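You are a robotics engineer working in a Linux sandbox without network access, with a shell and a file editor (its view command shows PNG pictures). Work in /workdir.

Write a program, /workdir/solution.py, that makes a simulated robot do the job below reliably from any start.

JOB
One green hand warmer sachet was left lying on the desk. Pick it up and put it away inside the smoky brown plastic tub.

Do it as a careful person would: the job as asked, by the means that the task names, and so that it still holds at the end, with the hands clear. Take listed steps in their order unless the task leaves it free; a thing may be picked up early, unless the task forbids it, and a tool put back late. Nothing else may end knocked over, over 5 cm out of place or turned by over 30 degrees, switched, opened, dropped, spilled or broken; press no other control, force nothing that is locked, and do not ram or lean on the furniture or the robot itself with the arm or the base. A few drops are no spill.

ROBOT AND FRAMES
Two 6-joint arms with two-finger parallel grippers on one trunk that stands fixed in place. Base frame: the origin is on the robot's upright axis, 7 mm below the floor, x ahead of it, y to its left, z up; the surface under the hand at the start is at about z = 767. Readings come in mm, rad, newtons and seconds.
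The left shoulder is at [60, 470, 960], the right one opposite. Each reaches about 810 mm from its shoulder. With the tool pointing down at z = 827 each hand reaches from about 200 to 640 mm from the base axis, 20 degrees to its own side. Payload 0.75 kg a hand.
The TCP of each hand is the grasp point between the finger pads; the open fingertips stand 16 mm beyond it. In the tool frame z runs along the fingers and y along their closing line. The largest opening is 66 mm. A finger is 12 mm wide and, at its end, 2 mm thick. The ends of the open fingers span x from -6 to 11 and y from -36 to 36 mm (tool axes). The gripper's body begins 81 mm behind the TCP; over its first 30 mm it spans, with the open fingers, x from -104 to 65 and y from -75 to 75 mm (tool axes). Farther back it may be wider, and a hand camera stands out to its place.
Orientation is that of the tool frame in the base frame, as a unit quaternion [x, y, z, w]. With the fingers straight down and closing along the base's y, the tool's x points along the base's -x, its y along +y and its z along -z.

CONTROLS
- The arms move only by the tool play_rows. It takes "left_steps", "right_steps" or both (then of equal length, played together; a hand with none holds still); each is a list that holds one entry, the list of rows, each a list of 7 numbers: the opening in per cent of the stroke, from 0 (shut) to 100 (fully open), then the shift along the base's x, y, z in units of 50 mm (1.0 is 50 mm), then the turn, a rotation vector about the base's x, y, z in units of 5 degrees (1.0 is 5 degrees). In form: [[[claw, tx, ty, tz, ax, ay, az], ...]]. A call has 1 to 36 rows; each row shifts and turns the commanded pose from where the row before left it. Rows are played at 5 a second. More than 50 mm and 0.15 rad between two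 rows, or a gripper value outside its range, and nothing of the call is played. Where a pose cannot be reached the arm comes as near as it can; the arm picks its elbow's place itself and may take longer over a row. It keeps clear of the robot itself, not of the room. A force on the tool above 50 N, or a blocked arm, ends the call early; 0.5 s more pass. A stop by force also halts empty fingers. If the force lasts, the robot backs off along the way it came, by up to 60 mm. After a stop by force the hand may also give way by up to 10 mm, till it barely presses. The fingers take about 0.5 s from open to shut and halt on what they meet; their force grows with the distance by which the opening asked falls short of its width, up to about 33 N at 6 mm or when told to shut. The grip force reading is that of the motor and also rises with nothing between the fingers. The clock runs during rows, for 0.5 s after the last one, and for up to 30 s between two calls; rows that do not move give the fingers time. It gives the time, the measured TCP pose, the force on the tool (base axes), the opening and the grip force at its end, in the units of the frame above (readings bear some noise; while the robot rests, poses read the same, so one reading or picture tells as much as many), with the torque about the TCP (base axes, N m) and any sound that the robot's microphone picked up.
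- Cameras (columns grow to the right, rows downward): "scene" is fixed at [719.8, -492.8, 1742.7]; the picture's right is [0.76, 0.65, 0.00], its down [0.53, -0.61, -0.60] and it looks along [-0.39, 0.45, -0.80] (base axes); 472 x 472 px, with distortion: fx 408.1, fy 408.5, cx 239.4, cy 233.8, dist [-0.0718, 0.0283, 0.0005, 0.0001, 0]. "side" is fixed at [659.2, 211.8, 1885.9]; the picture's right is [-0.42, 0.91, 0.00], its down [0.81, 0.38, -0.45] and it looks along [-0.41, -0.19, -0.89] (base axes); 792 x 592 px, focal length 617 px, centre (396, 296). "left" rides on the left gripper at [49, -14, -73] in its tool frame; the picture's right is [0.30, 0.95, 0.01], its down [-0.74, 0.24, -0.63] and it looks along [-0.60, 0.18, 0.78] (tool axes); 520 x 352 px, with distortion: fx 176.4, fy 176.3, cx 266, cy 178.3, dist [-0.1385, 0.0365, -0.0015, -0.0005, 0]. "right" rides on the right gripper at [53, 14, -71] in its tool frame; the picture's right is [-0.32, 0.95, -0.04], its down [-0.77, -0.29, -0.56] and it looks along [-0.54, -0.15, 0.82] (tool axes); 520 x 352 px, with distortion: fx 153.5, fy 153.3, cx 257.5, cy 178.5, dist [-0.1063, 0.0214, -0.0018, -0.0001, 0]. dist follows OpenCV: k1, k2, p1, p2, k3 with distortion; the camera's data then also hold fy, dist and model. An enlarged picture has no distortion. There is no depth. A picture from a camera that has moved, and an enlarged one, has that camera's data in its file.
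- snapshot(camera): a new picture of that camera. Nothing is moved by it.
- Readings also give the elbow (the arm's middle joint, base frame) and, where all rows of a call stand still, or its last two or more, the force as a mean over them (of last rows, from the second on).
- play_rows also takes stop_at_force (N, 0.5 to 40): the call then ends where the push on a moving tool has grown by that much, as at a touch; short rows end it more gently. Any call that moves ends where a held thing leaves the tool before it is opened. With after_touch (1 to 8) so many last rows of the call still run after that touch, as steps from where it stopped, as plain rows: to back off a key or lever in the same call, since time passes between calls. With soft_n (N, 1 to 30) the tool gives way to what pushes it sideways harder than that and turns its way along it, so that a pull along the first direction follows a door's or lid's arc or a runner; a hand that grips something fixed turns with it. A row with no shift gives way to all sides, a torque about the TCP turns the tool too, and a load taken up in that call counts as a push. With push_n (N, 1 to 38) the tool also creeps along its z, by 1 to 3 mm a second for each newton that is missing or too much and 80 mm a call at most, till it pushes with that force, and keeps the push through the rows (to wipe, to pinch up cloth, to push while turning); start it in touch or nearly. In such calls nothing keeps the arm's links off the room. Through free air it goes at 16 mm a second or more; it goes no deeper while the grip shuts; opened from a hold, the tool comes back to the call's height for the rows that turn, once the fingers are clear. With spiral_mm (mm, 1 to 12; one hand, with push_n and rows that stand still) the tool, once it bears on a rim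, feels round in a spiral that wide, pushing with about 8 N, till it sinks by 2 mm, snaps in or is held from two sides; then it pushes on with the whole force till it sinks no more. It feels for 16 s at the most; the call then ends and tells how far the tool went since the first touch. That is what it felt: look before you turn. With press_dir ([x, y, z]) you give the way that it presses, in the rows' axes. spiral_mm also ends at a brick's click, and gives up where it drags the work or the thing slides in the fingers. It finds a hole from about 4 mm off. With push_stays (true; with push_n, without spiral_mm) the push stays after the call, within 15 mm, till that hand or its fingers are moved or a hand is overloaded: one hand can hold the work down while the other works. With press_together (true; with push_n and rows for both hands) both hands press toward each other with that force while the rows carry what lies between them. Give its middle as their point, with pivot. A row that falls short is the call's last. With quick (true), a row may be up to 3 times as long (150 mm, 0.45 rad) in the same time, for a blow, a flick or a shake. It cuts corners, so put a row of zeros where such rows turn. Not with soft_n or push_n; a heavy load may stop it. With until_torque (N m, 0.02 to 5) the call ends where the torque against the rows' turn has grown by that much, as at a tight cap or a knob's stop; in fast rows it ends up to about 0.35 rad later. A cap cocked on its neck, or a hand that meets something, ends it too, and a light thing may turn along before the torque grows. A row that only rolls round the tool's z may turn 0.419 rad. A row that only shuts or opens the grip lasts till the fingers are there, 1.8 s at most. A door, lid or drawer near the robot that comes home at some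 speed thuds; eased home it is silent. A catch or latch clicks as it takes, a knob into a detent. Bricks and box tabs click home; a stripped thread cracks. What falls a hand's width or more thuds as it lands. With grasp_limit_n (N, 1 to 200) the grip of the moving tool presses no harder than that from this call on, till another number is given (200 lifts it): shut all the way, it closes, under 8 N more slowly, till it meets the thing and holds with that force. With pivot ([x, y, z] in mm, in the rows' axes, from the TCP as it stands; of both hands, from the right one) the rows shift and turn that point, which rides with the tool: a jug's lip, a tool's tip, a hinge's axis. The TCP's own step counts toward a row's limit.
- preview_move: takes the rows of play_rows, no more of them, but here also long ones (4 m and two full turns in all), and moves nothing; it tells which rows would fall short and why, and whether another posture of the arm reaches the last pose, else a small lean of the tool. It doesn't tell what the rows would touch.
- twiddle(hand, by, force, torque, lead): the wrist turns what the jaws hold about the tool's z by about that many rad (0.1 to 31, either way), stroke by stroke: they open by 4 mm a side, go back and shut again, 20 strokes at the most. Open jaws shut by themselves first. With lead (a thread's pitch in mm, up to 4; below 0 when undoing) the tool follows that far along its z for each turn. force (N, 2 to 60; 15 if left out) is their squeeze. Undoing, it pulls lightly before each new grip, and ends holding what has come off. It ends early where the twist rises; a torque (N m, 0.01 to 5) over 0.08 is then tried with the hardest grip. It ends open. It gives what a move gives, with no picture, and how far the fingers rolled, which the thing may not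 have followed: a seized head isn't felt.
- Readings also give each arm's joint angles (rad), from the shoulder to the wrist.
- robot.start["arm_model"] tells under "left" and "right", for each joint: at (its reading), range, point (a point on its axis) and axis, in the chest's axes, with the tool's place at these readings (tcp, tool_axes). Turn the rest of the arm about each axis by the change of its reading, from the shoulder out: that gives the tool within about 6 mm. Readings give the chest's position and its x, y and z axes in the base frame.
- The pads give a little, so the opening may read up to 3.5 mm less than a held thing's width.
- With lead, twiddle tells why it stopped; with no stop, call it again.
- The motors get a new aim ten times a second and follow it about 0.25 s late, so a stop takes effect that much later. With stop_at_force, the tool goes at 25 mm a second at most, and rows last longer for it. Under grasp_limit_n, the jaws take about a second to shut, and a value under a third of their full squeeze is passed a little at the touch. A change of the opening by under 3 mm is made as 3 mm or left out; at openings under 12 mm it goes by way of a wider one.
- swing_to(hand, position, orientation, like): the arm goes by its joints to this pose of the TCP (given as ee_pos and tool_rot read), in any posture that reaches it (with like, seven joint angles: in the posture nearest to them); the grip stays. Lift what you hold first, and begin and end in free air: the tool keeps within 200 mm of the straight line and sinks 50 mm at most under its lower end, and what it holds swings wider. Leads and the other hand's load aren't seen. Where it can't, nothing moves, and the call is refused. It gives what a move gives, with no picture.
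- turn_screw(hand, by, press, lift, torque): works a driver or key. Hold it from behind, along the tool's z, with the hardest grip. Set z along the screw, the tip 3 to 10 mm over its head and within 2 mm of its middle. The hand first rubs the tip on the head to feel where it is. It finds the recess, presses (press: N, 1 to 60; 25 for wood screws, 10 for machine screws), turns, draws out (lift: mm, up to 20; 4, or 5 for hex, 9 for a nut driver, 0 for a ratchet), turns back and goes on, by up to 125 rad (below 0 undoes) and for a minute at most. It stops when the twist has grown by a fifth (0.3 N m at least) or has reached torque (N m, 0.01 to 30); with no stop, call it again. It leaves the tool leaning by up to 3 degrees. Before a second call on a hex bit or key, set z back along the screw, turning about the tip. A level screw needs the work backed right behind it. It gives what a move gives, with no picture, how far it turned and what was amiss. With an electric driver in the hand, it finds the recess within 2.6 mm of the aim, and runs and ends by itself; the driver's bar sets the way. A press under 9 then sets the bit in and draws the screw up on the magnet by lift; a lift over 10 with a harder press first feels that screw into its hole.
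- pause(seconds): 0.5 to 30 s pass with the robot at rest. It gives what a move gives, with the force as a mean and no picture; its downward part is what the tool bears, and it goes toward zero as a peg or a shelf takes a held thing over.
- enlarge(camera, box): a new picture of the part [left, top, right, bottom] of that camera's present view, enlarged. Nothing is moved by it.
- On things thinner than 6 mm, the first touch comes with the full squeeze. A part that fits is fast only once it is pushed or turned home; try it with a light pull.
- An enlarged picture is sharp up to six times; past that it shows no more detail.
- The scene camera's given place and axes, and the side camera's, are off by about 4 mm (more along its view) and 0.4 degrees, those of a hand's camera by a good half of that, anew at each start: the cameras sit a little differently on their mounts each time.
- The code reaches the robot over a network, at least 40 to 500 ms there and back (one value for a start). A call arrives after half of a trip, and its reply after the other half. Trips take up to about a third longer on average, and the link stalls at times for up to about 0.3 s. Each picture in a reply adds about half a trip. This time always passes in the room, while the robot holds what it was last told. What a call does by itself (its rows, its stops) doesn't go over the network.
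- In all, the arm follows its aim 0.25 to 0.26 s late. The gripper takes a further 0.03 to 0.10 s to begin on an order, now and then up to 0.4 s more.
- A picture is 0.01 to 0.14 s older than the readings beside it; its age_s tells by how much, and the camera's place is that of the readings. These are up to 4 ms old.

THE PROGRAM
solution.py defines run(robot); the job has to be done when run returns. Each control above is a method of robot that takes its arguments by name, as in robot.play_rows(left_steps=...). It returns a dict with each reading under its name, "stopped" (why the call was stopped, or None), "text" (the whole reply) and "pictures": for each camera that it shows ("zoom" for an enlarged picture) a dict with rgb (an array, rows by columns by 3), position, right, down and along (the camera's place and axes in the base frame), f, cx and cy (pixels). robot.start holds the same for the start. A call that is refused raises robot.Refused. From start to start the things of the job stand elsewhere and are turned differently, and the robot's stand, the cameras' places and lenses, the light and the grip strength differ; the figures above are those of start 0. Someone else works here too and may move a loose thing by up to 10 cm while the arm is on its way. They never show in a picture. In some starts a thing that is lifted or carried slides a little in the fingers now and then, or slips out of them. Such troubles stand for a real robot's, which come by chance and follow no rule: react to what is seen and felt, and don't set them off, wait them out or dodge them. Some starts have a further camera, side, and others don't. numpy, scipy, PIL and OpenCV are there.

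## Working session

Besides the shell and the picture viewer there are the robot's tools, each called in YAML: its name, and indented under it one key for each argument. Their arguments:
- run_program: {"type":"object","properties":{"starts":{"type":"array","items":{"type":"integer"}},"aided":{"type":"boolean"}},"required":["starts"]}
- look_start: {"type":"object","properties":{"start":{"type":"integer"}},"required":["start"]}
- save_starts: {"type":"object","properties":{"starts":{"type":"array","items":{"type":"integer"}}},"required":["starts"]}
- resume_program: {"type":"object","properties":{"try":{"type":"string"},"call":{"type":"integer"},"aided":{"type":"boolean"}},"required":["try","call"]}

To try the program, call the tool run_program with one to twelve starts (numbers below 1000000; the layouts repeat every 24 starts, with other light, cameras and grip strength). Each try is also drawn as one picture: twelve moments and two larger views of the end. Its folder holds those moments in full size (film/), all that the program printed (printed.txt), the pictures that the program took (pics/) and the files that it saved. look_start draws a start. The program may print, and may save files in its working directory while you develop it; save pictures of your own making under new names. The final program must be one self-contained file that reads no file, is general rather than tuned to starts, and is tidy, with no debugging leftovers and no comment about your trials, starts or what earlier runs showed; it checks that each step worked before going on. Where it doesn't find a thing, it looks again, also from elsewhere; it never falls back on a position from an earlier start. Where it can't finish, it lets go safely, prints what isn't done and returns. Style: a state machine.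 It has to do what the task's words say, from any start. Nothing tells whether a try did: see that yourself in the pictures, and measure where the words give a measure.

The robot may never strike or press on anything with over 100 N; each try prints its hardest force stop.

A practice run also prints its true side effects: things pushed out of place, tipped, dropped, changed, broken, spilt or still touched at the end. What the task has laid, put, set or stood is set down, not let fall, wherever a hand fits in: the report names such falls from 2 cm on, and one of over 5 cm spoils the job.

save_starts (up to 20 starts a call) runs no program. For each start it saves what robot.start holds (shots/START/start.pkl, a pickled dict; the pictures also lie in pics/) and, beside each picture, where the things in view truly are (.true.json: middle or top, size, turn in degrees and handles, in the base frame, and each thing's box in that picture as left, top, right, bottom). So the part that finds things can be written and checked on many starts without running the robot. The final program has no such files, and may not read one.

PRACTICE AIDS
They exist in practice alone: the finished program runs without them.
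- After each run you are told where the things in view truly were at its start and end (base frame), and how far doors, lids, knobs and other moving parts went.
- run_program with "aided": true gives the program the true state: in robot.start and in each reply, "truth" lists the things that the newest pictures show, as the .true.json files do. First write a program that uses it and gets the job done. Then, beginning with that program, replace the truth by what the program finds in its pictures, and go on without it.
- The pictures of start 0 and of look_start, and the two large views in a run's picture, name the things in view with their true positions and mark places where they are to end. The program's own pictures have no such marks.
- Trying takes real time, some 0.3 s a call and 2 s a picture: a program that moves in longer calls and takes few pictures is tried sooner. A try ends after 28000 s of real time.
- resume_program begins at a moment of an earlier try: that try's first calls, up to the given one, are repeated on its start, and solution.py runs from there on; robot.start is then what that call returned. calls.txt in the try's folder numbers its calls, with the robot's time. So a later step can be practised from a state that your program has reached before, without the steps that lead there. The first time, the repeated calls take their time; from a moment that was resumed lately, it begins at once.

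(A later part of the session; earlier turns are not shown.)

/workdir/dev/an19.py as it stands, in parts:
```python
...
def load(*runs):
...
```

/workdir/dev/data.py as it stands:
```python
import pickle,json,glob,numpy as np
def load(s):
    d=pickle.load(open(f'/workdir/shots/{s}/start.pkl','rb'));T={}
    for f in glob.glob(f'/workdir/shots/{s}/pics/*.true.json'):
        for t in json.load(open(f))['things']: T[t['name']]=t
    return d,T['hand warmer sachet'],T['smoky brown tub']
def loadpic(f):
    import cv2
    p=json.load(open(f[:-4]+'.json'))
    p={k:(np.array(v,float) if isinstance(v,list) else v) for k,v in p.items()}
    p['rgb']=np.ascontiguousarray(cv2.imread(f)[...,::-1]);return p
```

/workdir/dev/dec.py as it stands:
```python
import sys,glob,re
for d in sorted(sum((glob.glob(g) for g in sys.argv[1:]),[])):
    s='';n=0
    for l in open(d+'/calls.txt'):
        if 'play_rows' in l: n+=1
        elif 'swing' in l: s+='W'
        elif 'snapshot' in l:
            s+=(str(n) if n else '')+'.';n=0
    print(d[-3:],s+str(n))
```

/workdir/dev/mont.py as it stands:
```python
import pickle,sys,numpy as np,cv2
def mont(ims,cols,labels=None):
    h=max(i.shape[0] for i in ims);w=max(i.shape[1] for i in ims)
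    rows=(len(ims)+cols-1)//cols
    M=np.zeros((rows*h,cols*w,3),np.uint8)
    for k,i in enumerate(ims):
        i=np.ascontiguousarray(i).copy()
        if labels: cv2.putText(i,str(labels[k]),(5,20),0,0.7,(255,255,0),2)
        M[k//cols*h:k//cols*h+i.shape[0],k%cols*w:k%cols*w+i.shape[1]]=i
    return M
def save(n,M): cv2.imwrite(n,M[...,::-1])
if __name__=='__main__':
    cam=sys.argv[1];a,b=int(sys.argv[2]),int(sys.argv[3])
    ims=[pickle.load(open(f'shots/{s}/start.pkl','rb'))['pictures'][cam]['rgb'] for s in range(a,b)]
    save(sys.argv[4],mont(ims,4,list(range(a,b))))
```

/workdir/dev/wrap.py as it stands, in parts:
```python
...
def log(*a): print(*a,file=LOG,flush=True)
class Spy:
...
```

run_program:
  starts: [696,697,698,699,700,701,702,703,704,705,706,707]

```text
start 696: the program ran to its end; ended at 69 s after 53 calls; force stops 0; side effects: none; picture: runs/081_start696/film.png
truly, at the start (base frame, mm): hand warmer sachet middle [446.0, -417.0, 771.0], turned 78.0 degrees; smoky brown tub middle [368.0, -215.0, 828.0], turned -160.0 degrees
truly, at the end (base frame, mm): hand warmer sachet middle [386.0, -215.0, 778.0]; smoky brown tub middle [368.0, -215.0, 828.0], turned -160.0 degrees
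truly, parts that move: side unit top drawer slides from 0 (shut) to 360 (open) mm: 0 at the start, 0 to 0 on the way, 0 at the end; desk fan speed dial turns from 0 (shut) to 120 (open) degrees: 0 at the start, 0 to 0 on the way, 0 at the end; desk fan vanes turns from 0 (shut) to 180 (open) degrees: 0 at the start, 0 to 0 on the way, 0 at the end; desk lamp switch slides from 0 (shut) to 2 (open) mm: -0 at the start, -0 to -0 on the way, -0 at the end; side unit middle drawer slides from 0 (shut) to 360 (open) mm: 27.5 at the start, 27.5 to 27.5 on the way, 27.5 at the end
Done: the sachet lies in the tub.

start 697: the program ran to its end; ended at 93 s after 56 calls; force stops 0; side effects: hand warmer sachet was let fall 3 cm into its place; picture: runs/081_start697/film.png
truly, at the start (base frame, mm): hand warmer sachet middle [606.0, -99.0, 767.0], turned 31.0 degrees; smoky brown tub middle [495.0, 87.0, 824.0], turned 33.0 degrees
truly, at the end (base frame, mm): hand warmer sachet middle [480.0, 68.0, 775.0]; smoky brown tub middle [496.0, 86.0, 824.0], turned 33.0 degrees
truly, parts that move: side unit top drawer slides from 0 (shut) to 360 (open) mm: 64.1 at the start, 64.1 to 64.1 on the way, 64.1 at the end; side unit middle drawer slides from 0 (shut) to 360 (open) mm: 0 at the start, 0 to 0 on the way, 0 at the end
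Done: the sachet lies in the tub.

start 698: the program ran to its end; ended at 116 s after 68 calls; force stops 0; side effects: none; picture: runs/081_start698/film.png
truly, at the start (base frame, mm): hand warmer sachet middle [637.0, -190.0, 758.0], turned -11.0 degrees; smoky brown tub middle [397.0, 112.0, 816.0], turned -138.0 degrees
truly, at the end (base frame, mm): hand warmer sachet middle [422.0, 133.0, 765.0]; smoky brown tub middle [398.0, 112.0, 816.0], turned -138.0 degrees
truly, parts that move: side unit top drawer slides from 0 (shut) to 360 (open) mm: 0 at the start, 0 to 0 on the way, 0 at the end; desk fan speed dial turns from 0 (shut) to 120 (open) degrees: 0 at the start, 0 to 0 on the way, 0 at the end; desk fan vanes turns from 0 (shut) to 180 (open) degrees: 0 at the start, 0 to 0 on the way, 0 at the end; side unit middle drawer slides from 0 (shut) to 360 (open) mm: 36 at the start, 36 to 36 on the way, 36 at the end; desk lamp switch slides from 0 (shut) to 2 (open) mm: -0 at the start, -0 to -0 on the way, -0 at the end
Done: the sachet lies in the tub.

start 699: the program ran to its end; ended at 107 s after 69 calls; force stops 0; side effects: none; picture: runs/081_start699/film.png
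truly, at the start (base frame, mm): hand warmer sachet middle [489.0, -124.0, 761.0], turned 141.0 degrees; smoky brown tub middle [353.0, 34.0, 819.0], turned 139.0 degrees
truly, at the end (base frame, mm): hand warmer sachet middle [342.0, 49.0, 768.0]; smoky brown tub middle [353.0, 34.0, 819.0], turned 139.0 degrees
truly, parts that move: side unit top drawer slides from 0 (shut) to 360 (open) mm: 0 at the start, 0 to 0 on the way, 0 at the end; desk fan speed dial turns from 0 (shut) to 120 (open) degrees: 0 at the start, 0 to 0 on the way, 0 at the end; side unit middle drawer slides from 0 (shut) to 360 (open) mm: 0 at the start, 0 to 0 on the way, 0 at the end; desk fan vanes turns from 0 (shut) to 180 (open) degrees: 0 at the start, 0 to 0 on the way, 0 at the end
Done: the sachet lies in the tub.

start 700: the program ran to its end; ended at 81 s after 56 calls; force stops 0; side effects: none; picture: runs/081_start700/film.png
truly, at the start (base frame, mm): hand warmer sachet middle [603.0, -202.0, 760.0], turned 97.0 degrees; smoky brown tub middle [432.0, -48.0, 818.0], turned -36.0 degrees
truly, at the end (base frame, mm): hand warmer sachet middle [432.0, -46.0, 767.0]; smoky brown tub middle [432.0, -48.0, 818.0], turned -36.0 degrees
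truly, parts that move: side unit top drawer slides from 0 (shut) to 360 (open) mm: 0 at the start, 0 to 0 on the way, 0 at the end; desk fan speed dial turns from 0 (shut) to 120 (open) degrees: 0 at the start, 0 to 0 on the way, 0 at the end; side unit middle drawer slides from 0 (shut) to 360 (open) mm: 0 at the start, 0 to 0 on the way, 0 at the end; desk fan vanes turns from 0 (shut) to 180 (open) degrees: 0 at the start, 0 to 0 on the way, 0 at the end
Done: the sachet lies in the tub.

start 701: the program ran to its end; ended at 99 s after 55 calls; force stops 0; side effects: none; picture: runs/081_start701/film.png
truly, at the start (base frame, mm): hand warmer sachet middle [615.0, -165.0, 772.0], turned -166.0 degrees; smoky brown tub middle [418.0, -29.0, 830.0], turned -134.0 degrees
truly, at the end (base frame, mm): hand warmer sachet middle [438.0, -8.0, 778.0]; smoky brown tub middle [417.0, -30.0, 830.0], turned -133.0 degrees
truly, parts that move: side unit top drawer slides from 0 (shut) to 360 (open) mm: 0 at the start, 0 to 0 on the way, 0 at the end; desk fan speed dial turns from 0 (shut) to 120 (open) degrees: 0 at the start, 0 to 0 on the way, 0 at the end; desk fan vanes turns from 0 (shut) to 180 (open) degrees: 0 at the start, 0 to 0 on the way, 0 at the end; desk lamp switch slides from 0 (shut) to 2 (open) mm: -0 at the start, -0 to -0 on the way, -0 at the end; side unit middle drawer slides from 0 (shut) to 360 (open) mm: 0 at the start, 0 to 0 on the way, 0 at the end
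Done: the sachet lies in the tub.

start 702: the program ran to its end; ended at 70 s after 54 calls; force stops 0; side effects: none; picture: runs/081_start702/film.png
truly, at the start (base frame, mm): hand warmer sachet middle [580.0, -242.0, 771.0], turned 160.0 degrees; smoky brown tub middle [467.0, -32.0, 828.0], turned 36.0 degrees
truly, at the end (base frame, mm): hand warmer sachet middle [463.0, -40.0, 776.0]; smoky brown tub middle [467.0, -32.0, 828.0], turned 36.0 degrees
truly, parts that move: side unit top drawer slides from 0 (shut) to 360 (open) mm: 0 at the start, 0 to 0 on the way, 0 at the end; desk fan speed dial turns from 0 (shut) to 120 (open) degrees: 0 at the start, 0 to 0 on the way, 0 at the end; desk fan vanes turns from 0 (shut) to 180 (open) degrees: 0 at the start, 0 to 0 on the way, 0 at the end; desk lamp switch slides from 0 (shut) to 2 (open) mm: -0 at the start, -0 to -0 on the way, -0 at the end
Done: the sachet lies in the tub.

start 703: the program ran to its end; ended at 90 s after 55 calls; force stops 0; side effects: none; picture: runs/081_start703/film.png
truly, at the start (base frame, mm): hand warmer sachet middle [542.0, -62.0, 762.0], turned -27.0 degrees; smoky brown tub middle [351.0, 49.0, 820.0], turned 135.0 degrees
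truly, at the end (base frame, mm): hand warmer sachet middle [365.0, 46.0, 780.0]; smoky brown tub middle [351.0, 49.0, 820.0], turned 135.0 degrees
truly, parts that move: side unit top drawer slides from 0 (shut) to 360 (open) mm: 0 at the start, 0 to 0 on the way, 0 at the end; desk fan speed dial turns from 0 (shut) to 120 (open) degrees: 0 at the start, 0 to 0 on the way, 0 at the end; side unit middle drawer slides from 0 (shut) to 360 (open) mm: 58.6 at the start, 58.6 to 58.6 on the way, 58.6 at the end; desk lamp switch slides from 0 (shut) to 2 (open) mm: -0 at the start, -0 to -0 on the way, -0 at the end; desk fan vanes turns from 0 (shut) to 180 (open) degrees: 0 at the start, 0 to 0 on the way, 0 at the end
Done: the sachet lies in the tub.

start 704: the program ran to its end; ended at 67 s after 55 calls; force stops 0; side effects: none; picture: runs/081_start704/film.png
truly, at the start (base frame, mm): hand warmer sachet middle [569.0, -98.0, 757.0], turned 134.0 degrees; smoky brown tub middle [445.0, 32.0, 815.0], turned 29.0 degrees
truly, at the end (base frame, mm): hand warmer sachet middle [470.0, 38.0, 765.0]; smoky brown tub middle [446.0, 30.0, 815.0], turned 29.0 degrees
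truly, parts that move: side unit top drawer slides from 0 (shut) to 360 (open) mm: 0 at the start, 0 to 0 on the way, 0 at the end; desk fan speed dial turns from 0 (shut) to 120 (open) degrees: 0 at the start, 0 to 0 on the way, 0 at the end; side unit middle drawer slides from 0 (shut) to 360 (open) mm: 0 at the start, 0 to 0 on the way, 0 at the end; desk lamp switch slides from 0 (shut) to 2 (open) mm: -0 at the start, -0 to -0 on the way, -0 at the end
Done: the sachet lies in the tub.

start 705: the program ran to its end; ended at 72 s after 53 calls; force stops 0; side effects: none; picture: runs/081_start705/film.png
truly, at the start (base frame, mm): hand warmer sachet middle [579.0, -36.0, 761.0], turned -98.0 degrees; smoky brown tub middle [401.0, 149.0, 819.0], turned -141.0 degrees
truly, at the end (base frame, mm): hand warmer sachet middle [417.0, 161.0, 770.0]; smoky brown tub middle [401.0, 149.0, 819.0], turned -141.0 degrees
truly, parts that move: side unit top drawer slides from 0 (shut) to 360 (open) mm: 44 at the start, 44 to 44 on the way, 44 at the end; ink pad lid turns from 0 (shut) to 115 (open) degrees: -0 at the start, -0 to -0 on the way, -0 at the end; desk fan speed dial turns from 0 (shut) to 120 (open) degrees: 0 at the start, 0 to 0 on the way, 0 at the end; side unit middle drawer slides from 0 (shut) to 360 (open) mm: 29.8 at the start, 29.8 to 29.8 on the way, 29.8 at the end; desk fan vanes turns from 0 (shut) to 180 (open) degrees: 0 at the start, 0 to 0 on the way, 0 at the end; desk lamp switch slides from 0 (shut) to 2 (open) mm: -0 at the start, -0 to -0 on the way, -0 at the end
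Done: the sachet lies in the tub.

start 706: the program ran to its end; ended at 71 s after 54 calls; force stops 0; side effects: none; picture: runs/081_start706/film.png
truly, at the start (base frame, mm): hand warmer sachet middle [520.0, -122.0, 758.0], turned -169.0 degrees; smoky brown tub middle [446.0, 72.0, 816.0], turned -139.0 degrees
truly, at the end (base frame, mm): hand warmer sachet middle [480.0, 108.0, 774.0]; smoky brown tub middle [446.0, 72.0, 816.0], turned -139.0 degrees
truly, parts that move: side unit top drawer slides from 0 (shut) to 360 (open) mm: 0 at the start, 0 to 0 on the way, 0 at the end; desk lamp switch slides from 0 (shut) to 2 (open) mm: -0 at the start, -0 to -0 on the way, -0 at the end
Done: the sachet lies in the tub.

start 707: the program ran to its end; ended at 71 s after 55 calls; force stops 0; side effects: none; picture: runs/081_start707/film.png
truly, at the start (base frame, mm): hand warmer sachet middle [496.0, -67.0, 767.0], turned -53.0 degrees; smoky brown tub middle [415.0, 89.0, 825.0], turned 32.0 degrees
truly, at the end (base frame, mm): hand warmer sachet middle [453.0, 116.0, 784.0]; smoky brown tub middle [415.0, 89.0, 825.0], turned 32.0 degrees
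truly, parts that move: side unit top drawer slides from 0 (shut) to 360 (open) mm: 0 at the start, 0 to 0 on the way, 0 at the end; side unit middle drawer slides from 0 (shut) to 360 (open) mm: 0 at the start, 0 to 0 on the way, 0 at the end; desk lamp switch slides from 0 (shut) to 2 (open) mm: -0 at the start, -0 to -0 on the way, -0 at the end
Done: the sachet lies in the tub.
```

View /workdir/runs/080_start712/film.png

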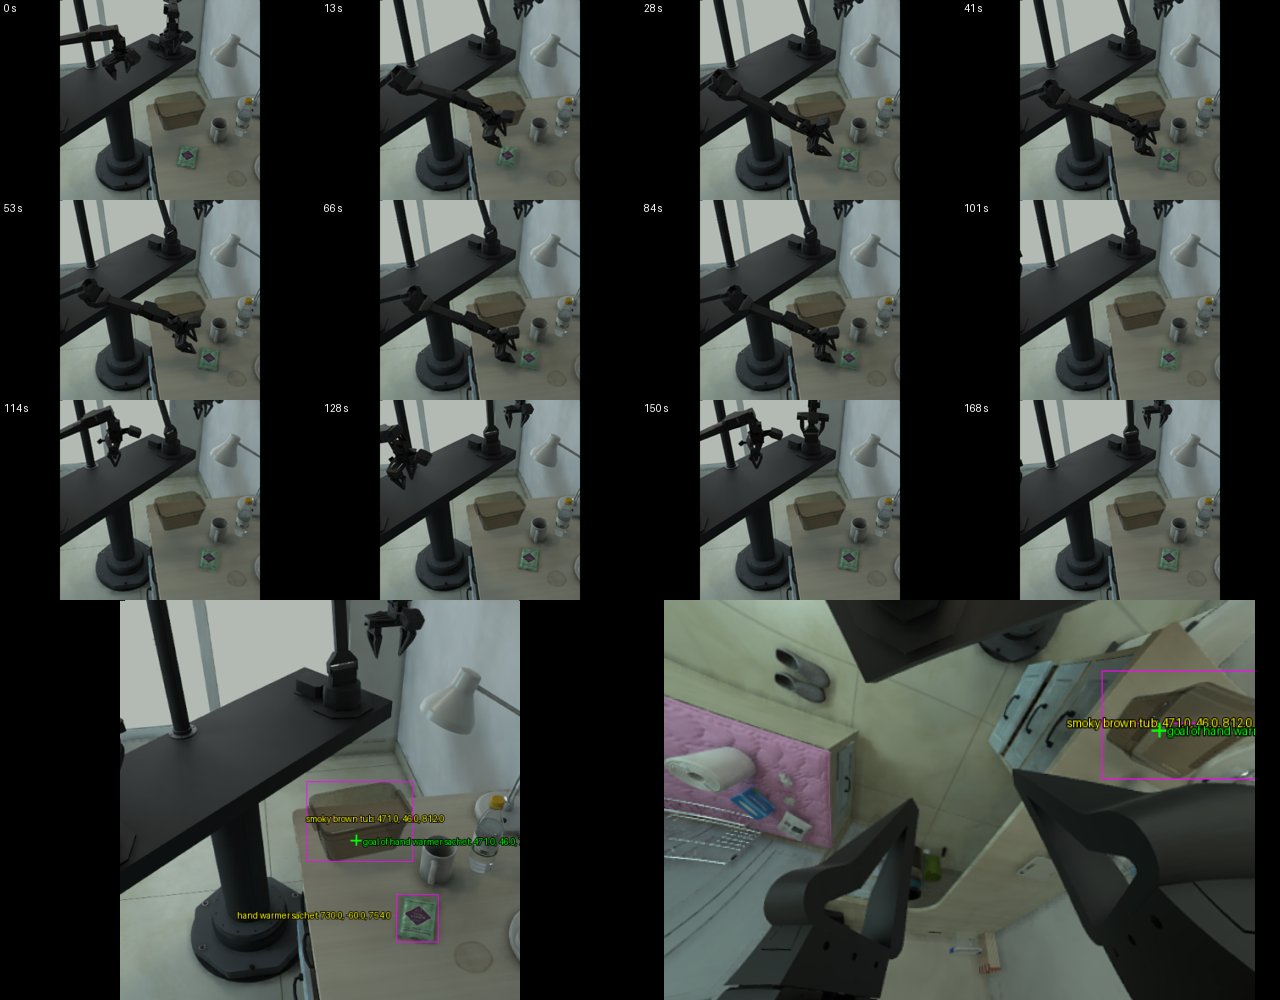

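```bash
cd /workdir && python dev/dec.py 'runs/080_*' 'runs/081_*'; ls runs/080_start712/pics | grep png | tr '\n' ' '; echo; ls shots | tr '\n' ' '; ls dev
```

```text
708 ..2...1...3...1...3.6..2...1...1..8.1.1.1.2.1
709 ..2...1...3.6..2...1...1..8.1.1.1.9.1.8.1.1.1.2.1
710 ..3...1...3.6..2...2...1..7.1.2.1.2.2
711 ..2...1...3.6..1...2...1..7.1.9.1.1.1.2.1
712 ..2...1...4...4...1...4.2...2...1...3.2...2...1...3.8....2..2..2..2..2..2
713 ..2...1...3.6..1...2...1..7.1.2.1.2.1
714 ..2...1...3.6..1...2...1..8.1.1.1.2.1
715 ..2...1...2.6..2...1...1..8.1.1.1.2.1
716 ..2...1...3.9..1...1...3.6..2...1...1..8.1.1.1.2.1
717 ..2...1...3.6..2...1...1..8.1.1.1.2.1
718 ..2...1...3.6..1...2...1..8.1.1.1.2.2
719 ..2...1...3.6..1...2...1..8.1.8.1.1.1.2.1
696 ..2...1...3.6..1...1...1..8.1.1.1.2.1
697 ..3...1...3.6..2...1...1..7.1.2.1.2.2
698 ..2...1...4...1...1...2.6..2...1...1..7.1.2.1.2.1
699 ..2...1...4...1...1...3.6..1...2...1..8.1.1.1.2.1
700 ..2...1...3.6..3...2...1..8.1.1.1.2.1
701 ..2...1...3.6..2...2...1..8.1.1.1.2.1
702 ..2...1...3.6..1...1...1..8.1.2.1.2.1
703 ..2...1...2.6..2...2...1..8.1.1.1.2.2
704 ..2...1...3.6..1...2...1...8.1.1.1.2.1
705 ..2...1...2.6..2...1...1..8.1.1.1.2.1
706 ..2...1...3.6..2...1...1..7.1.2.1.2.1
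707 ..2...1...3.6..2...1...1..8.1.2.1.2.1
000_left.png 000_right.png 000_scene.png 000_side.png 001_scene.png 002_side.png 006_right.png 008_scene.png 009_side.png 011_right.png 012_scene.png 013_side.png 019_right.png 020_scene.png 021_side.png 027_right.png 028_scene.png 029_side.png 031_right.png 032_scene.png 033_side.png 039_right.png 043_right.png 044_scene.png 045_side.png 048_right.png 049_scene.png 050_side.png 052_right.png 053_scene.png 054_side.png 059_right.png 062_right.png 063_scene.png 064_side.png 067_right.png 068_scene.png 069_side.png 071_right.png 072_scene.png 073_side.png 078_right.png 090_scene.png 091_side.png 092_scene.png 093_side.png 097_scene.png 098_side.png 102_scene.png 103_side.png 107_scene.png 108_side.png 112_scene.png 113_side.png 117_scene.png 118_side.png 
0 1 10 11 12 13 14 15 16 17 18 19 2 20 21 22 23 24 25 26 27 28 29 3 30 31 32 33 34 35 36 37 38 39 4 5 6 7 8 9 an19.py
behind.py
behind.txt
build.sh
caltub.py
col.py
consist.py
data.py
dec.py
distr.py
ed.py
ends.png
evalv.py
exp1.py
exp10.py
exp11.py
exp12.py
exp13.py
exp14.py
exp15.py
exp16.py
exp17.py
exp18.py
exp19.py
exp2.py
exp2b.py
exp3.py
exp4.py
exp5.py
exp6.py
exp7.py
exp8.py
exp9.py
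fa.py
final_057.py
final_061.py
final_063.py
final_066.py
final_068.py
final_077.py
gs.py
held.py
held2.py
held3.py
holds.py
holds2.py
holds3.py
lamps.png
lampway.py
lefts.png
lg
lib0.py
lift.png
m.png
m1.png
m2.png
m3.png
m4.png
mc.py
mont.py
moves.py
mr.py
ortho.py
pairs.py
plan0.py
plan1.py
plan2.py
planall.py
res.py
s433.png
s470.png
s487.png
s511.png
showfit.py
shrink.py
slips.png
spy.py
sq
src_old
src_v2
src_v3
tails.py
tunefoot.py
v1.py
v2.py
v3.py
v4.py
v5.py
v6.py
v7.py
wrap.py
x_fault.py
x_hold.py
x_snag.py
x_tilt.py
```

save_starts:
  starts: [712]

```text
shots/712: start.pkl, pics/000_scene.true.json, pics/000_right.true.json, pics/000_left.true.json, pics/000_side.true.json
```

```bash
cd /workdir && cat > /tmp/m.py <<'E'
import sys; sys.path.insert(0,'dev')
from mont import *
from PIL import Image
import numpy as np, glob, json
fs=sorted(glob.glob(f'runs/080_start712/pics/*_right.png'))
fs=[f for f in fs if '000_' not in f]
for f in fs:
    j=json.load(open(f[:-4]+'.json')); print(f.split('/')[-1], np.round(j['position']), np.round(j['along'],2))
fs=fs[-12:]
save(f'/tmp/h712.png',mont([np.array(Image.open(f).convert('RGB')) for f in fs],3,[f.split('/')[-1] for f in fs]))
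import pickle
s=pickle.load(open('shots/712/start.pkl','rb'))
print(s['chest position'], s['arm_model']['right'])
E
python /tmp/m.py; cat dev/moves.py | head -50; cat dev/planall.py | head -60; cat dev/build.sh
```

```text
006_right.png [ 543. -147.  904.] [ 0.9   0.13 -0.41]
011_right.png [ 557. -148.  823.] [ 0.9   0.12 -0.41]
019_right.png [ 580. -156.  848.] [ 0.95  0.29 -0.08]
027_right.png [ 565. -139.  892.] [ 0.92  0.3  -0.24]
031_right.png [ 583. -128.  832.] [ 0.92  0.31 -0.24]
039_right.png [ 583. -128.  786.] [ 0.92  0.31 -0.24]
043_right.png [ 585. -126.  850.] [ 0.92  0.31 -0.24]
048_right.png [ 586. -126.  832.] [ 0.93  0.3  -0.22]
052_right.png [ 583. -127.  812.] [ 0.92  0.31 -0.26]
059_right.png [ 586. -125.  785.] [ 0.92  0.31 -0.23]
062_right.png [ 585. -125.  847.] [ 0.92  0.31 -0.25]
067_right.png [ 585. -125.  831.] [ 0.92  0.31 -0.23]
071_right.png [ 584. -126.  816.] [ 0.92  0.3  -0.24]
078_right.png [ 585. -126.  785.] [ 0.92  0.3  -0.23]
[0.2, -0.0, 960.1] {'at': [0.87389, 0.12217, 0.0, 1.35228, -0.00017, 1.68093, 0.87424], 'range': [[-3.05433, 3.05433], [-1.81514, 1.22173], [0.0, 0.0], [0.03491, 3.10669], [-3.05433, 3.05433], [-1.8326, 2.19911], [-3.05433, 3.05433]], 'point': [[60.0, -470.0, -48.1], [60.0, -470.0, 0.0], [60.0, -470.0, 0.0], [121.4, -396.7, 290.5], [249.2, -244.0, 309.8], [313.0, -167.7, 319.4], [312.1, -168.8, 214.7]], 'axis': [[0.0, 0.0, 1.0], [-0.7669, 0.6418, 0.0], [0.0, 0.0, 0.0], [-0.7669, 0.6418, 0.0], [0.6388, 0.7633, 0.0963], [-0.7668, 0.6418, -0.0001], [-0.0086, -0.0105, -0.9999]], 'slides': [False, False, False, False, False, False, False], 'tcp': [311.4, -169.8, 119.7], 'tool_axes': [[-1.0, 0.0012, 0.0078], [0.0012, 0.9999, -0.0105], [-0.0078, -0.0105, -0.9999]]}
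import sys,re,glob,numpy as np
for d in sorted(glob.glob(sys.argv[1])):
    try: L=open(d+'/log.txt').read().split('\n')
    except: continue
    S=T=None;st=None
    for l in L:
        if re.match('[A-Z_]+$',l): st=l
        m=re.search(r'(\d+) [lr] ([\d.]+) .*-> \[(.*?)\].* S \[(.*?)\] T \[(.*?)\]',l)
        if m:
            s,t=(np.array(eval('['+m.group(i)+']')) for i in(4,5));p=np.array(m.group(3).split(','),float)
            if S is not None and (np.linalg.norm(t-T)>5 or (st in('APPROACH','ALIGN','CHOOSE_ARM','TOUCH') and np.linalg.norm(s-S)>8)):
                print(d[5:],st,m.group(1),'t',m.group(2),'dS',(s-S).astype(int),'dT',(t-T).astype(int),'tcp-S %d>%d'%(np.linalg.norm(P-S),np.linalg.norm(p-S)),'tcp-T %d>%d'%(np.linalg.norm(P-T),np.linalg.norm(p-T)))
            S,T,P=s,t,p
import sys,time; sys.path.insert(0,'dev')
from data import *
exec(''.join(open(f).read() for f in sorted(glob.glob('src/*.py'))))
np.set_printoptions(precision=0,suppress=True)
class R: pass
if len(sys.argv)>1: exec(sys.argv[1])
for s in range(24):
    d,a,t=load(s);r=R();r.start=d;desk=t['foot_top_z'][0]
    tub=Pose(level(t['centre'])+desk*UP,about_z(np.radians(t['yaw'])))
    p=likeliest_sachet([View(d['pictures']['scene'])],desk+4,None,True);o=[]
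    for side in('right','left'):
        arm=Arm(r,side);pl,c=plan_place(arm,tub)
        if pl is None: continue
        g,c2=plan_grasp(arm,p,tub,pl,[])
        if g is None: continue
        an=lambda q:np.degrees([arm.roll(q),np.linalg.norm(arm.coordinates(q)[4:])]).round().astype(int)
        o+=['|',side[0],'%.0f'%(c+c2),'g',an(g.pose),'p',tub.to_local(pl.p).round().astype(int),an(pl)]
    print(s,*o)
#!/bin/bash
# usage: build.sh final | build.sh NOSIDE EXTRA
cd /workdir
if [ "$1" = final ]; then cat src/[a-e]_*.py > solution.py; else (cat src/[a-e]_*.py; echo "NOSIDE=$1;EXTRA=$2"; cat dev/wrap.py $3) > solution.py; fi
python -m py_compile solution.py && wc -l solution.py
```

View /tmp/h712.png

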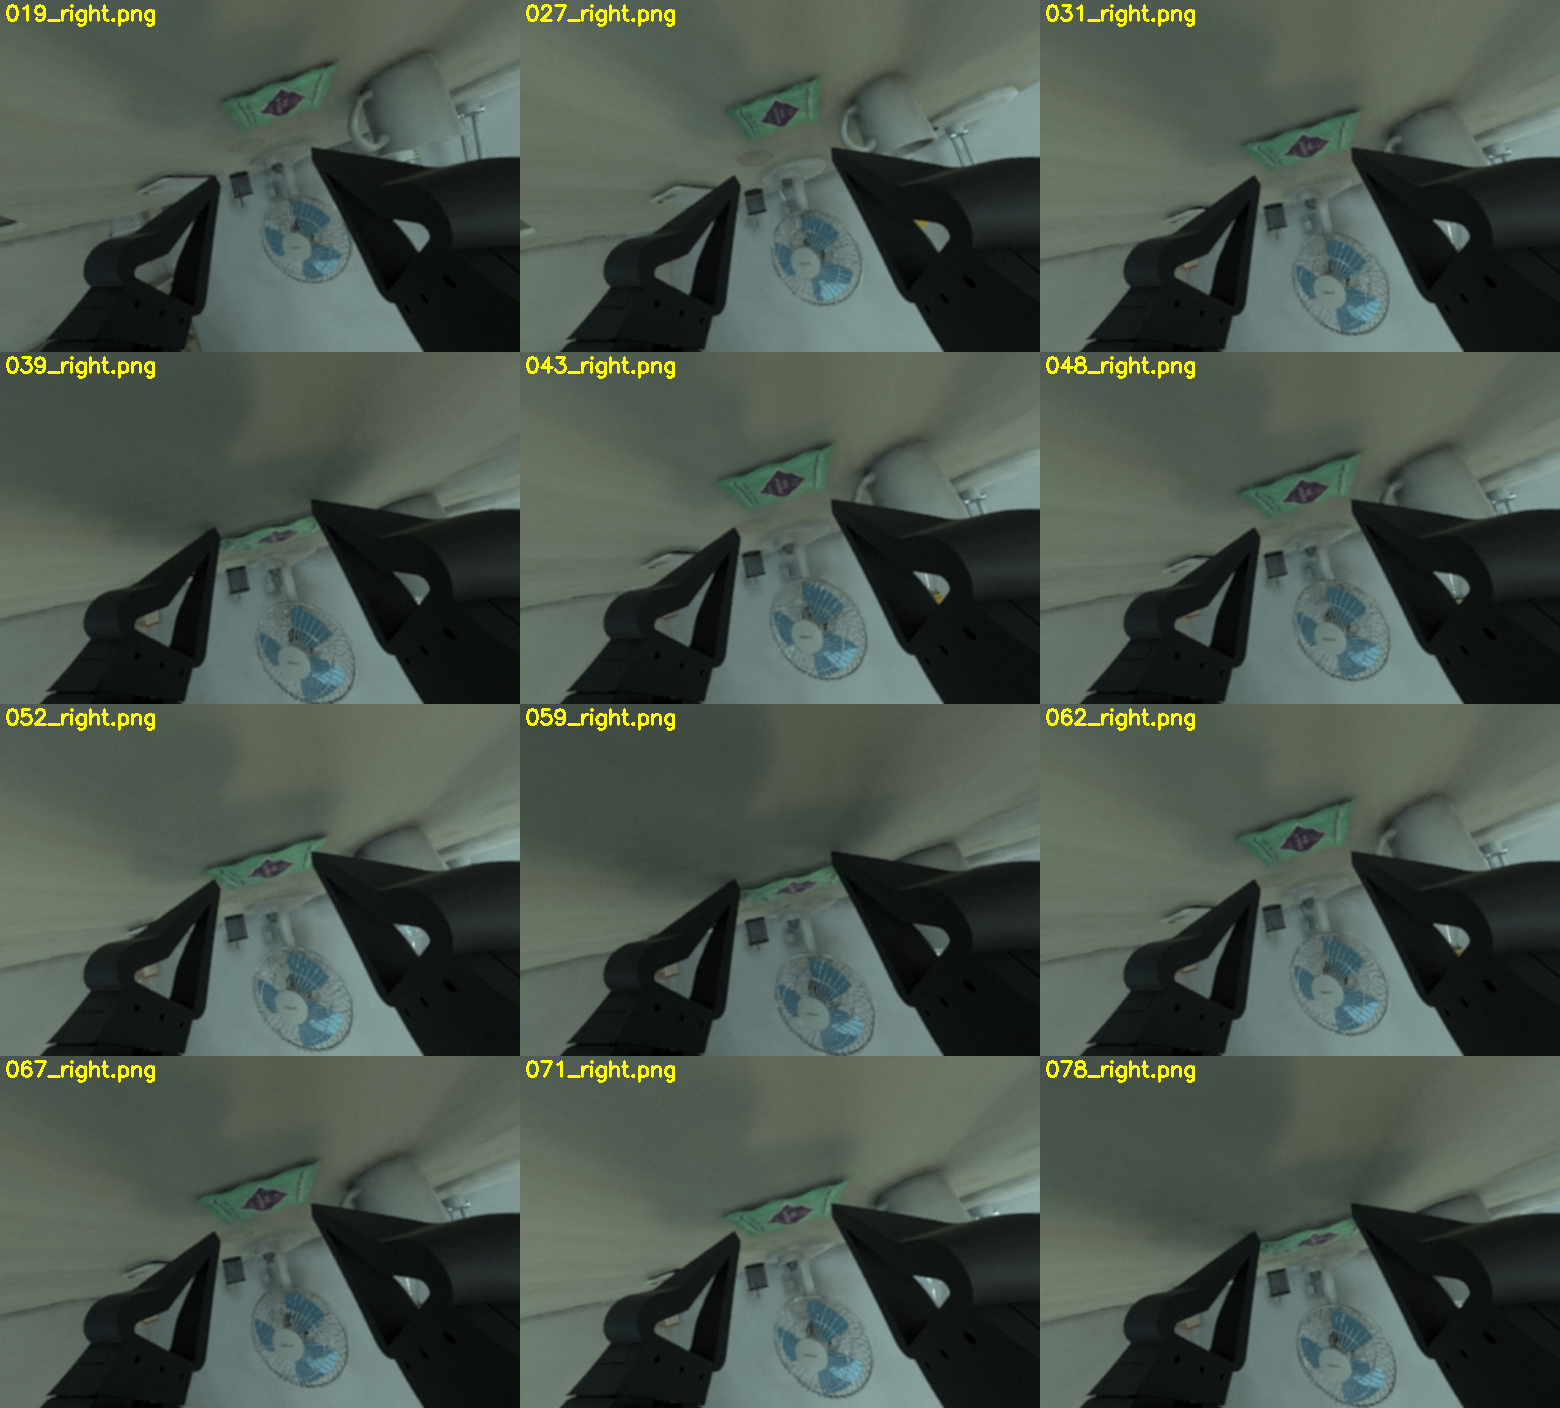

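```bash
cd /workdir && cp -r src dev/src_v4 && cat dev/wrap.py && dev/build.sh 0 0 && ls src && python dev/moves.py 'runs/0[5-7]*' | tail -40
```

```text
# ======== development wrapper (logging only; not part of the final program)
import pickle,time
LOG=open('log.txt','w')
np.set_printoptions(precision=1,suppress=True,linewidth=200)
def log(*a): print(*a,file=LOG,flush=True)
class Spy:
    def __init__(s,r):
        s.r=r;s.start=dict(r.start);s.Refused=r.Refused;s.T={};s.n=0;s.note(r.start)
        if NOSIDE: s.start['pictures']={k:v for k,v in r.start['pictures'].items() if k!='side'}
    def note(s,r):
        for t in r.get('truth') or []: s.T[t['name']]=t
    def __getattr__(s,n):
        def f(**k):
            r=getattr(s.r,n)(**k);s.note(r);s.n+=1
            for a in('right','left'):
              if n=='play_rows' and a+'_steps' in k:
                log('   ',s.n,a[0],r['time_s'],np.array(k[a+'_steps'][0])[:,1:4].sum(0)*50,'->',r[a+'_ee_pos'],'F',r[a+'_force']+[r[a+'_joint angles'][3]],'w',r[a+'_width'],r[a+'_gripper_force'],('HELD!' if 'held thing' in (r['stopped'] or '') else (r['stopped'] or '')[:90]),*(['S',s.T.get('hand warmer sachet',{}).get('centre'),'T',s.T.get('smoky brown tub',{}).get('centre')] if s.T else []))
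            return r
        return f
REC=[];PATH=[]
def _wrap(name):
    f=getattr(Job,name)
    def g(self):
        log(name.upper());PATH.append(name[:3] if name!='look_around' else 'LOOK');t=self.trouble;self.trouble=None
        try: r=f(self)
        finally:
            if self.trouble: log('  FAIL',self.trouble);PATH.append('!')
            else: self.trouble=t
        if name in('carry','aim','enter') and self.place is not None: log('  place',self.tub.to_local(self.place.p),np.degrees(self.arm.coordinates(self.place)[3:]),'desk %.0f tubz %.0f'%(self.desk,self.tub.p[2]))
        if name=='choose_arm': PATH.append(self.arm.side[0].upper())
        if name=='lower': log('  AT',self.tub.to_local(self.arm.pose.p),'over desk %.0f'%(self.arm.pose.p[2]-self.desk));PATH.append('%.0f'%(self.arm.pose.p[2]-self.desk))
        if name in('approach','align') and self.grasp: log('  grasp',self.grasp.pose.p,np.degrees(self.arm.coordinates(self.grasp.pose)[3:]),self.grasp.end,'err',self.arm.pose.p-self.grasp.pose.p)
        if EXTRA and name in('lower',): self.arm.look()
        c=self.robot.T.get('hand warmer sachet',{}).get('corners')
        if c and name in('enter','lower'): log('  tail',self.arm.pose.p[2]-np.array(c)[:,2],'lowest',np.array(c)[:,2].min()-self.desk)
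        return r
    if name!='give_up': setattr(Job,name,g)
for _s in State:
    if _s is not State.DONE: _wrap(_s.name.lower())
_fs,_st,_ft,_mv=Job.find_sachet,Job.sight_tub,search_tub,tub_has_moved
_gs=green_shift
def green_shift(a,b):
    r=_gs(a,b);log('  shift %.2f'%r);PATH.append('%.2f'%r);return r
def fs(self,*v,**k):
    p=_fs(self,*v,**k)
    log('  sachet',self.robot.n,*([p.centre,'share %.2f'%p.share,'tips',p.depths(self.arm.pose.to_base([[0,-30,0],[0,30,0]])).min(1)] if p else [None]));return p
def st(self,view,*a,**k):
    t0=self.tub;s0=self.arm.pose.R;REC.append((self.robot.n,tuple(self.arm.pose),tuple(t0),view.eye,view.axes,a))
    sc=_st(self,view,*a,**k)
    log('  SIGHT',self.robot.n,sc,'%.2f'%tub_scores(view,self.tub,np.zeros((1,6)),self.tub.p,3)[0],self.tub.p-t0.p,'yaw',np.degrees((self.tub.R*t0.R.inv()).as_rotvec())[2].round(1),'skew',np.degrees((self.arm.pose.R*s0.inv()).as_rotvec()),'abs',self.tub.p);return sc
def search_tub(v,d):
    r=_ft(v,d);log('  tub',r.pose.p,'%.0f'%np.degrees(heading(r.pose.R.apply([1,0,0]))),'%.2f'%r.score);return r
def tub_has_moved(x):
    r=_mv(x);st=np.linalg.norm(SLIDES,axis=1)<12;S=[tub_scores(v,t,SLIDES,t.p,6) for v,t in x]
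    log('  moved',r,*['%.2f/%.2f%s'%(s[st].max(),s[~st].max(),SLIDES[s.argmax(),:2].astype(int)) for s in S]);return r
Job.find_sachet,Job.sight_tub=fs,st
def run(robot):
    try: Job(Spy(robot)).run()
    finally: pickle.dump(REC,open('rec.pkl','wb'));log('PATH',*PATH);print(*PATH)
1069 solution.py
a_head.py
b_vision.py
c_arm.py
d_plan.py
e_job.py
076_start644 TOUCH 32 t 53.9 dS [ -1   8 -13] dT [0 0 0] tcp-S 36>21 tcp-T 233>222
076_start644 TOUCH 34 t 58.4 dS [ 4 -8 14] dT [0 0 0] tcp-S 37>52 tcp-T 223>232
076_start644 TOUCH 36 t 64.8 dS [  12  -11 -111] dT [0 0 0] tcp-S 37>94 tcp-T 232>230
076_start644 TOUCH 55 t 89.7 dS [-8 -4 55] dT [0 0 0] tcp-S 19>86 tcp-T 227>228
076_start644 TOUCH 56 t 90.8 dS [ 7  5 36] dT [0 0 0] tcp-S 31>66 tcp-T 228>235
076_start644 TOUCH 58 t 92.7 dS [ 7 -1 39] dT [0 0 0] tcp-S 31>65 tcp-T 235>244
076_start644 TOUCH 60 t 97.3 dS [-8  4 -8] dT [0 0 0] tcp-S 29>25 tcp-T 244>243
076_start644 TOUCH 62 t 102.1 dS [  4 -10 -16] dT [0 0 0] tcp-S 30>18 tcp-T 243>237
076_start644 TOUCH 64 t 106.6 dS [-1 12  3] dT [0 0 0] tcp-S 28>32 tcp-T 237>239
076_start644 TOUCH 66 t 112.8 dS [  -6  -18 -111] dT [0 0 0] tcp-S 31>101 tcp-T 239>235
076_start644 TOUCH 67 t 113.8 dS [-6  6  2] dT [0 0 0] tcp-S 20>24 tcp-T 235>226
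076_start644 TOUCH 87 t 141.8 dS [-15   1  51] dT [0 0 0] tcp-S 14>76 tcp-T 228>224
076_start644 TOUCH 88 t 143.2 dS [11  9 44] dT [0 0 0] tcp-S 28>70 tcp-T 224>235
076_start644 TOUCH 90 t 145.0 dS [ 7 -2 30] dT [0 0 0] tcp-S 29>56 tcp-T 235>244
076_start644 TOUCH 92 t 149.6 dS [-3  8  1] dT [0 0 0] tcp-S 28>27 tcp-T 244>244
076_start644 TOUCH 94 t 154.4 dS [  5 -10  -8] dT [0 0 0] tcp-S 30>25 tcp-T 244>240
076_start644 TOUCH 96 t 158.9 dS [ -4   8 -11] dT [0 0 0] tcp-S 27>17 tcp-T 240>237
076_start644 TOUCH 98 t 164.9 dS [   1  -22 -107] dT [0 0 0] tcp-S 30>102 tcp-T 236>240
076_start644 TOUCH 99 t 166.3 dS [-5  6  2] dT [0 0 0] tcp-S 21>24 tcp-T 240>233
076_start644 TOUCH 115 t 186.2 dS [15  0  0] dT [0 0 0] tcp-S 23>24 tcp-T 238>238
076_start644 TOUCH 138 t 219.1 dS [-4 -7 53] dT [0 0 0] tcp-S 10>68 tcp-T 231>228
076_start644 TOUCH 139 t 220.5 dS [11  6 47] dT [0 0 0] tcp-S 15>62 tcp-T 228>238
076_start644 TOUCH 141 t 222.4 dS [ 2  3 34] dT [0 0 0] tcp-S 14>47 tcp-T 238>247
076_start644 TOUCH 147 t 235.7 dS [ -5   7 -18] dT [0 0 0] tcp-S 15>6 tcp-T 248>238
076_start644 TOUCH 149 t 241.7 dS [ -35  -33 -109] dT [0 0 0] tcp-S 16>111 tcp-T 239>230
076_start644 TOUCH 150 t 242.6 dS [-4  6  6] dT [0 0 0] tcp-S 10>17 tcp-T 230>221
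076_start644 TOUCH 152 t 249.0 dS [ 8 -5  3] dT [0 0 0] tcp-S 13>12 tcp-T 218>218
076_start644 TOUCH 154 t 250.9 dS [ -1   2 -10] dT [0 0 0] tcp-S 13>13 tcp-T 219>219
076_start644 TOUCH 169 t 273.3 dS [-13  -3  10] dT [0 0 0] tcp-S 10>71 tcp-T 215>212
076_start644 TOUCH 186 t 301.4 dS [ 7 -1 -4] dT [0 0 0] tcp-S 42>26 tcp-T 197>198
076_start644 TOUCH 187 t 302.9 dS [  4   1 -11] dT [0 0 0] tcp-S 33>23 tcp-T 198>199
076_start644 TOUCH 192 t 309.7 dS [20 -4 -6] dT [0 0 0] tcp-S 23>40 tcp-T 200>201
076_start644 TOUCH 206 t 329.1 dS [9 1 5] dT [0 0 0] tcp-S 17>19 tcp-T 222>232
076_start644 TOUCH 208 t 335.1 dS [-8 -7 50] dT [0 0 0] tcp-S 14>70 tcp-T 233>229
076_start644 TOUCH 209 t 336.4 dS [12 14 36] dT [0 0 0] tcp-S 19>62 tcp-T 229>237
076_start644 TOUCH 211 t 338.3 dS [ 4  6 40] dT [0 0 0] tcp-S 24>60 tcp-T 237>249
076_start644 TOUCH 213 t 343.1 dS [ -2  -7 -14] dT [0 0 0] tcp-S 25>15 tcp-T 249>244
076_start644 TOUCH 215 t 347.6 dS [ -1   5 -20] dT [0 0 0] tcp-S 24>12 tcp-T 244>237
076_start644 TOUCH 217 t 352.2 dS [ 3 -1 20] dT [0 0 0] tcp-S 25>44 tcp-T 237>243
076_start644 TOUCH 219 t 358.3 dS [ -36  -16 -113] dT [0 0 0] tcp-S 25>108 tcp-T 242>231
```

run_program:
  starts: [712]
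  aided: true

```text
start 712: the program ran to its end; ended at 82 s after 55 calls; force stops 0; side effects: none; picture: runs/083_start712/film.png
truly, at the start (base frame, mm): hand warmer sachet middle [648.0, -113.0, 754.0], turned 29.0 degrees; smoky brown tub middle [471.0, 46.0, 812.0], turned 57.0 degrees; lid middle [757.0, 183.0, 961.0], turned -98.0 degrees
truly, at the end (base frame, mm): hand warmer sachet middle [492.0, 71.0, 762.0]; smoky brown tub middle [476.0, 50.0, 812.0], turned 56.0 degrees
truly, parts that move: side unit top drawer slides from 0 (shut) to 360 (open) mm: 0 at the start, 0 to 0 on the way, 0 at the end; desk fan speed dial turns from 0 (shut) to 120 (open) degrees: 0 at the start, 0 to 0 on the way, 0 at the end; desk fan vanes turns from 0 (shut) to 180 (open) degrees: 0 at the start, 0 to 0 on the way, 0 at the end; side unit middle drawer slides from 0 (shut) to 360 (open) mm: 0 at the start, 0 to 0 on the way, 0 at the end; desk lamp switch slides from 0 (shut) to 2 (open) mm: -0 at the start, -0 to -0 on the way, -0 at the end
Done: the sachet lies in the tub.
sur cho R app ali tou pin lif car aim ent low 27 rel dra 0.14 0.00 ver
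```

```bash
cd /workdir && cat > dev/x_resume.py <<'E'
_init=Spy.__init__
def _init2(s,r):
    _init(s,r)
    log('keys',list(s.start),list(s.start['pictures']))
    s.start['pictures']={c:r.snapshot(camera=c)['pictures'][c] for c in('scene','side','left','right')}
    if 'arm_model' not in s.start: s.start['arm_model']={'right':{'point':[0,[60,-470,0]]},'left':{'point':[0,[60,470,0]]}}
Spy.__init__=_init2
E
dev/build.sh 0 0 dev/x_resume.py; tail -3 runs/080_start712/calls.txt
```

```text
1076 solution.py
102 159.7 s snapshot
103 165.1 s play_rows
104 167.4 s play_rows
```

resume_program:
  try: "080_start712"
  call: 104
  aided: true

```text
start 712: the program ran to its end; ended at 235 s after 31 calls; force stops 0; side effects: none; picture: runs/084_start712/film.png
truly, at the start (base frame, mm): hand warmer sachet middle [648.0, -113.0, 754.0], turned 29.0 degrees; smoky brown tub middle [471.0, 46.0, 812.0], turned 57.0 degrees; lid middle [757.0, 183.0, 961.0], turned -98.0 degrees
truly, at the end (base frame, mm): hand warmer sachet middle [730.0, -60.0, 754.0], turned 28.0 degrees; smoky brown tub middle [471.0, 46.0, 812.0], turned 57.0 degrees
truly, parts that move: side unit top drawer slides from 0 (shut) to 360 (open) mm: 0 at the start, 0 to 0 on the way, 0 at the end; desk fan speed dial turns from 0 (shut) to 120 (open) degrees: 0 at the start, 0 to 0 on the way, 0 at the end; desk fan vanes turns from 0 (shut) to 180 (open) degrees: 0 at the start, 0 to 0 on the way, 0 at the end; side unit middle drawer slides from 0 (shut) to 360 (open) mm: 0 at the start, 0 to 0 on the way, 0 at the end; desk lamp switch slides from 0 (shut) to 2 (open) mm: -0 at the start, -0 to -0 on the way, -0 at the end
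Not done: the sachet is not known to be in the tub; neither arm can get at both sachet and tub.
sur cho ! R LOOK sur cho ! R LOOK sur cho ! R LOOK sur cho ! R LOOK sur cho ! R LOOK sur cho ! R LOOK sur cho ! R
```

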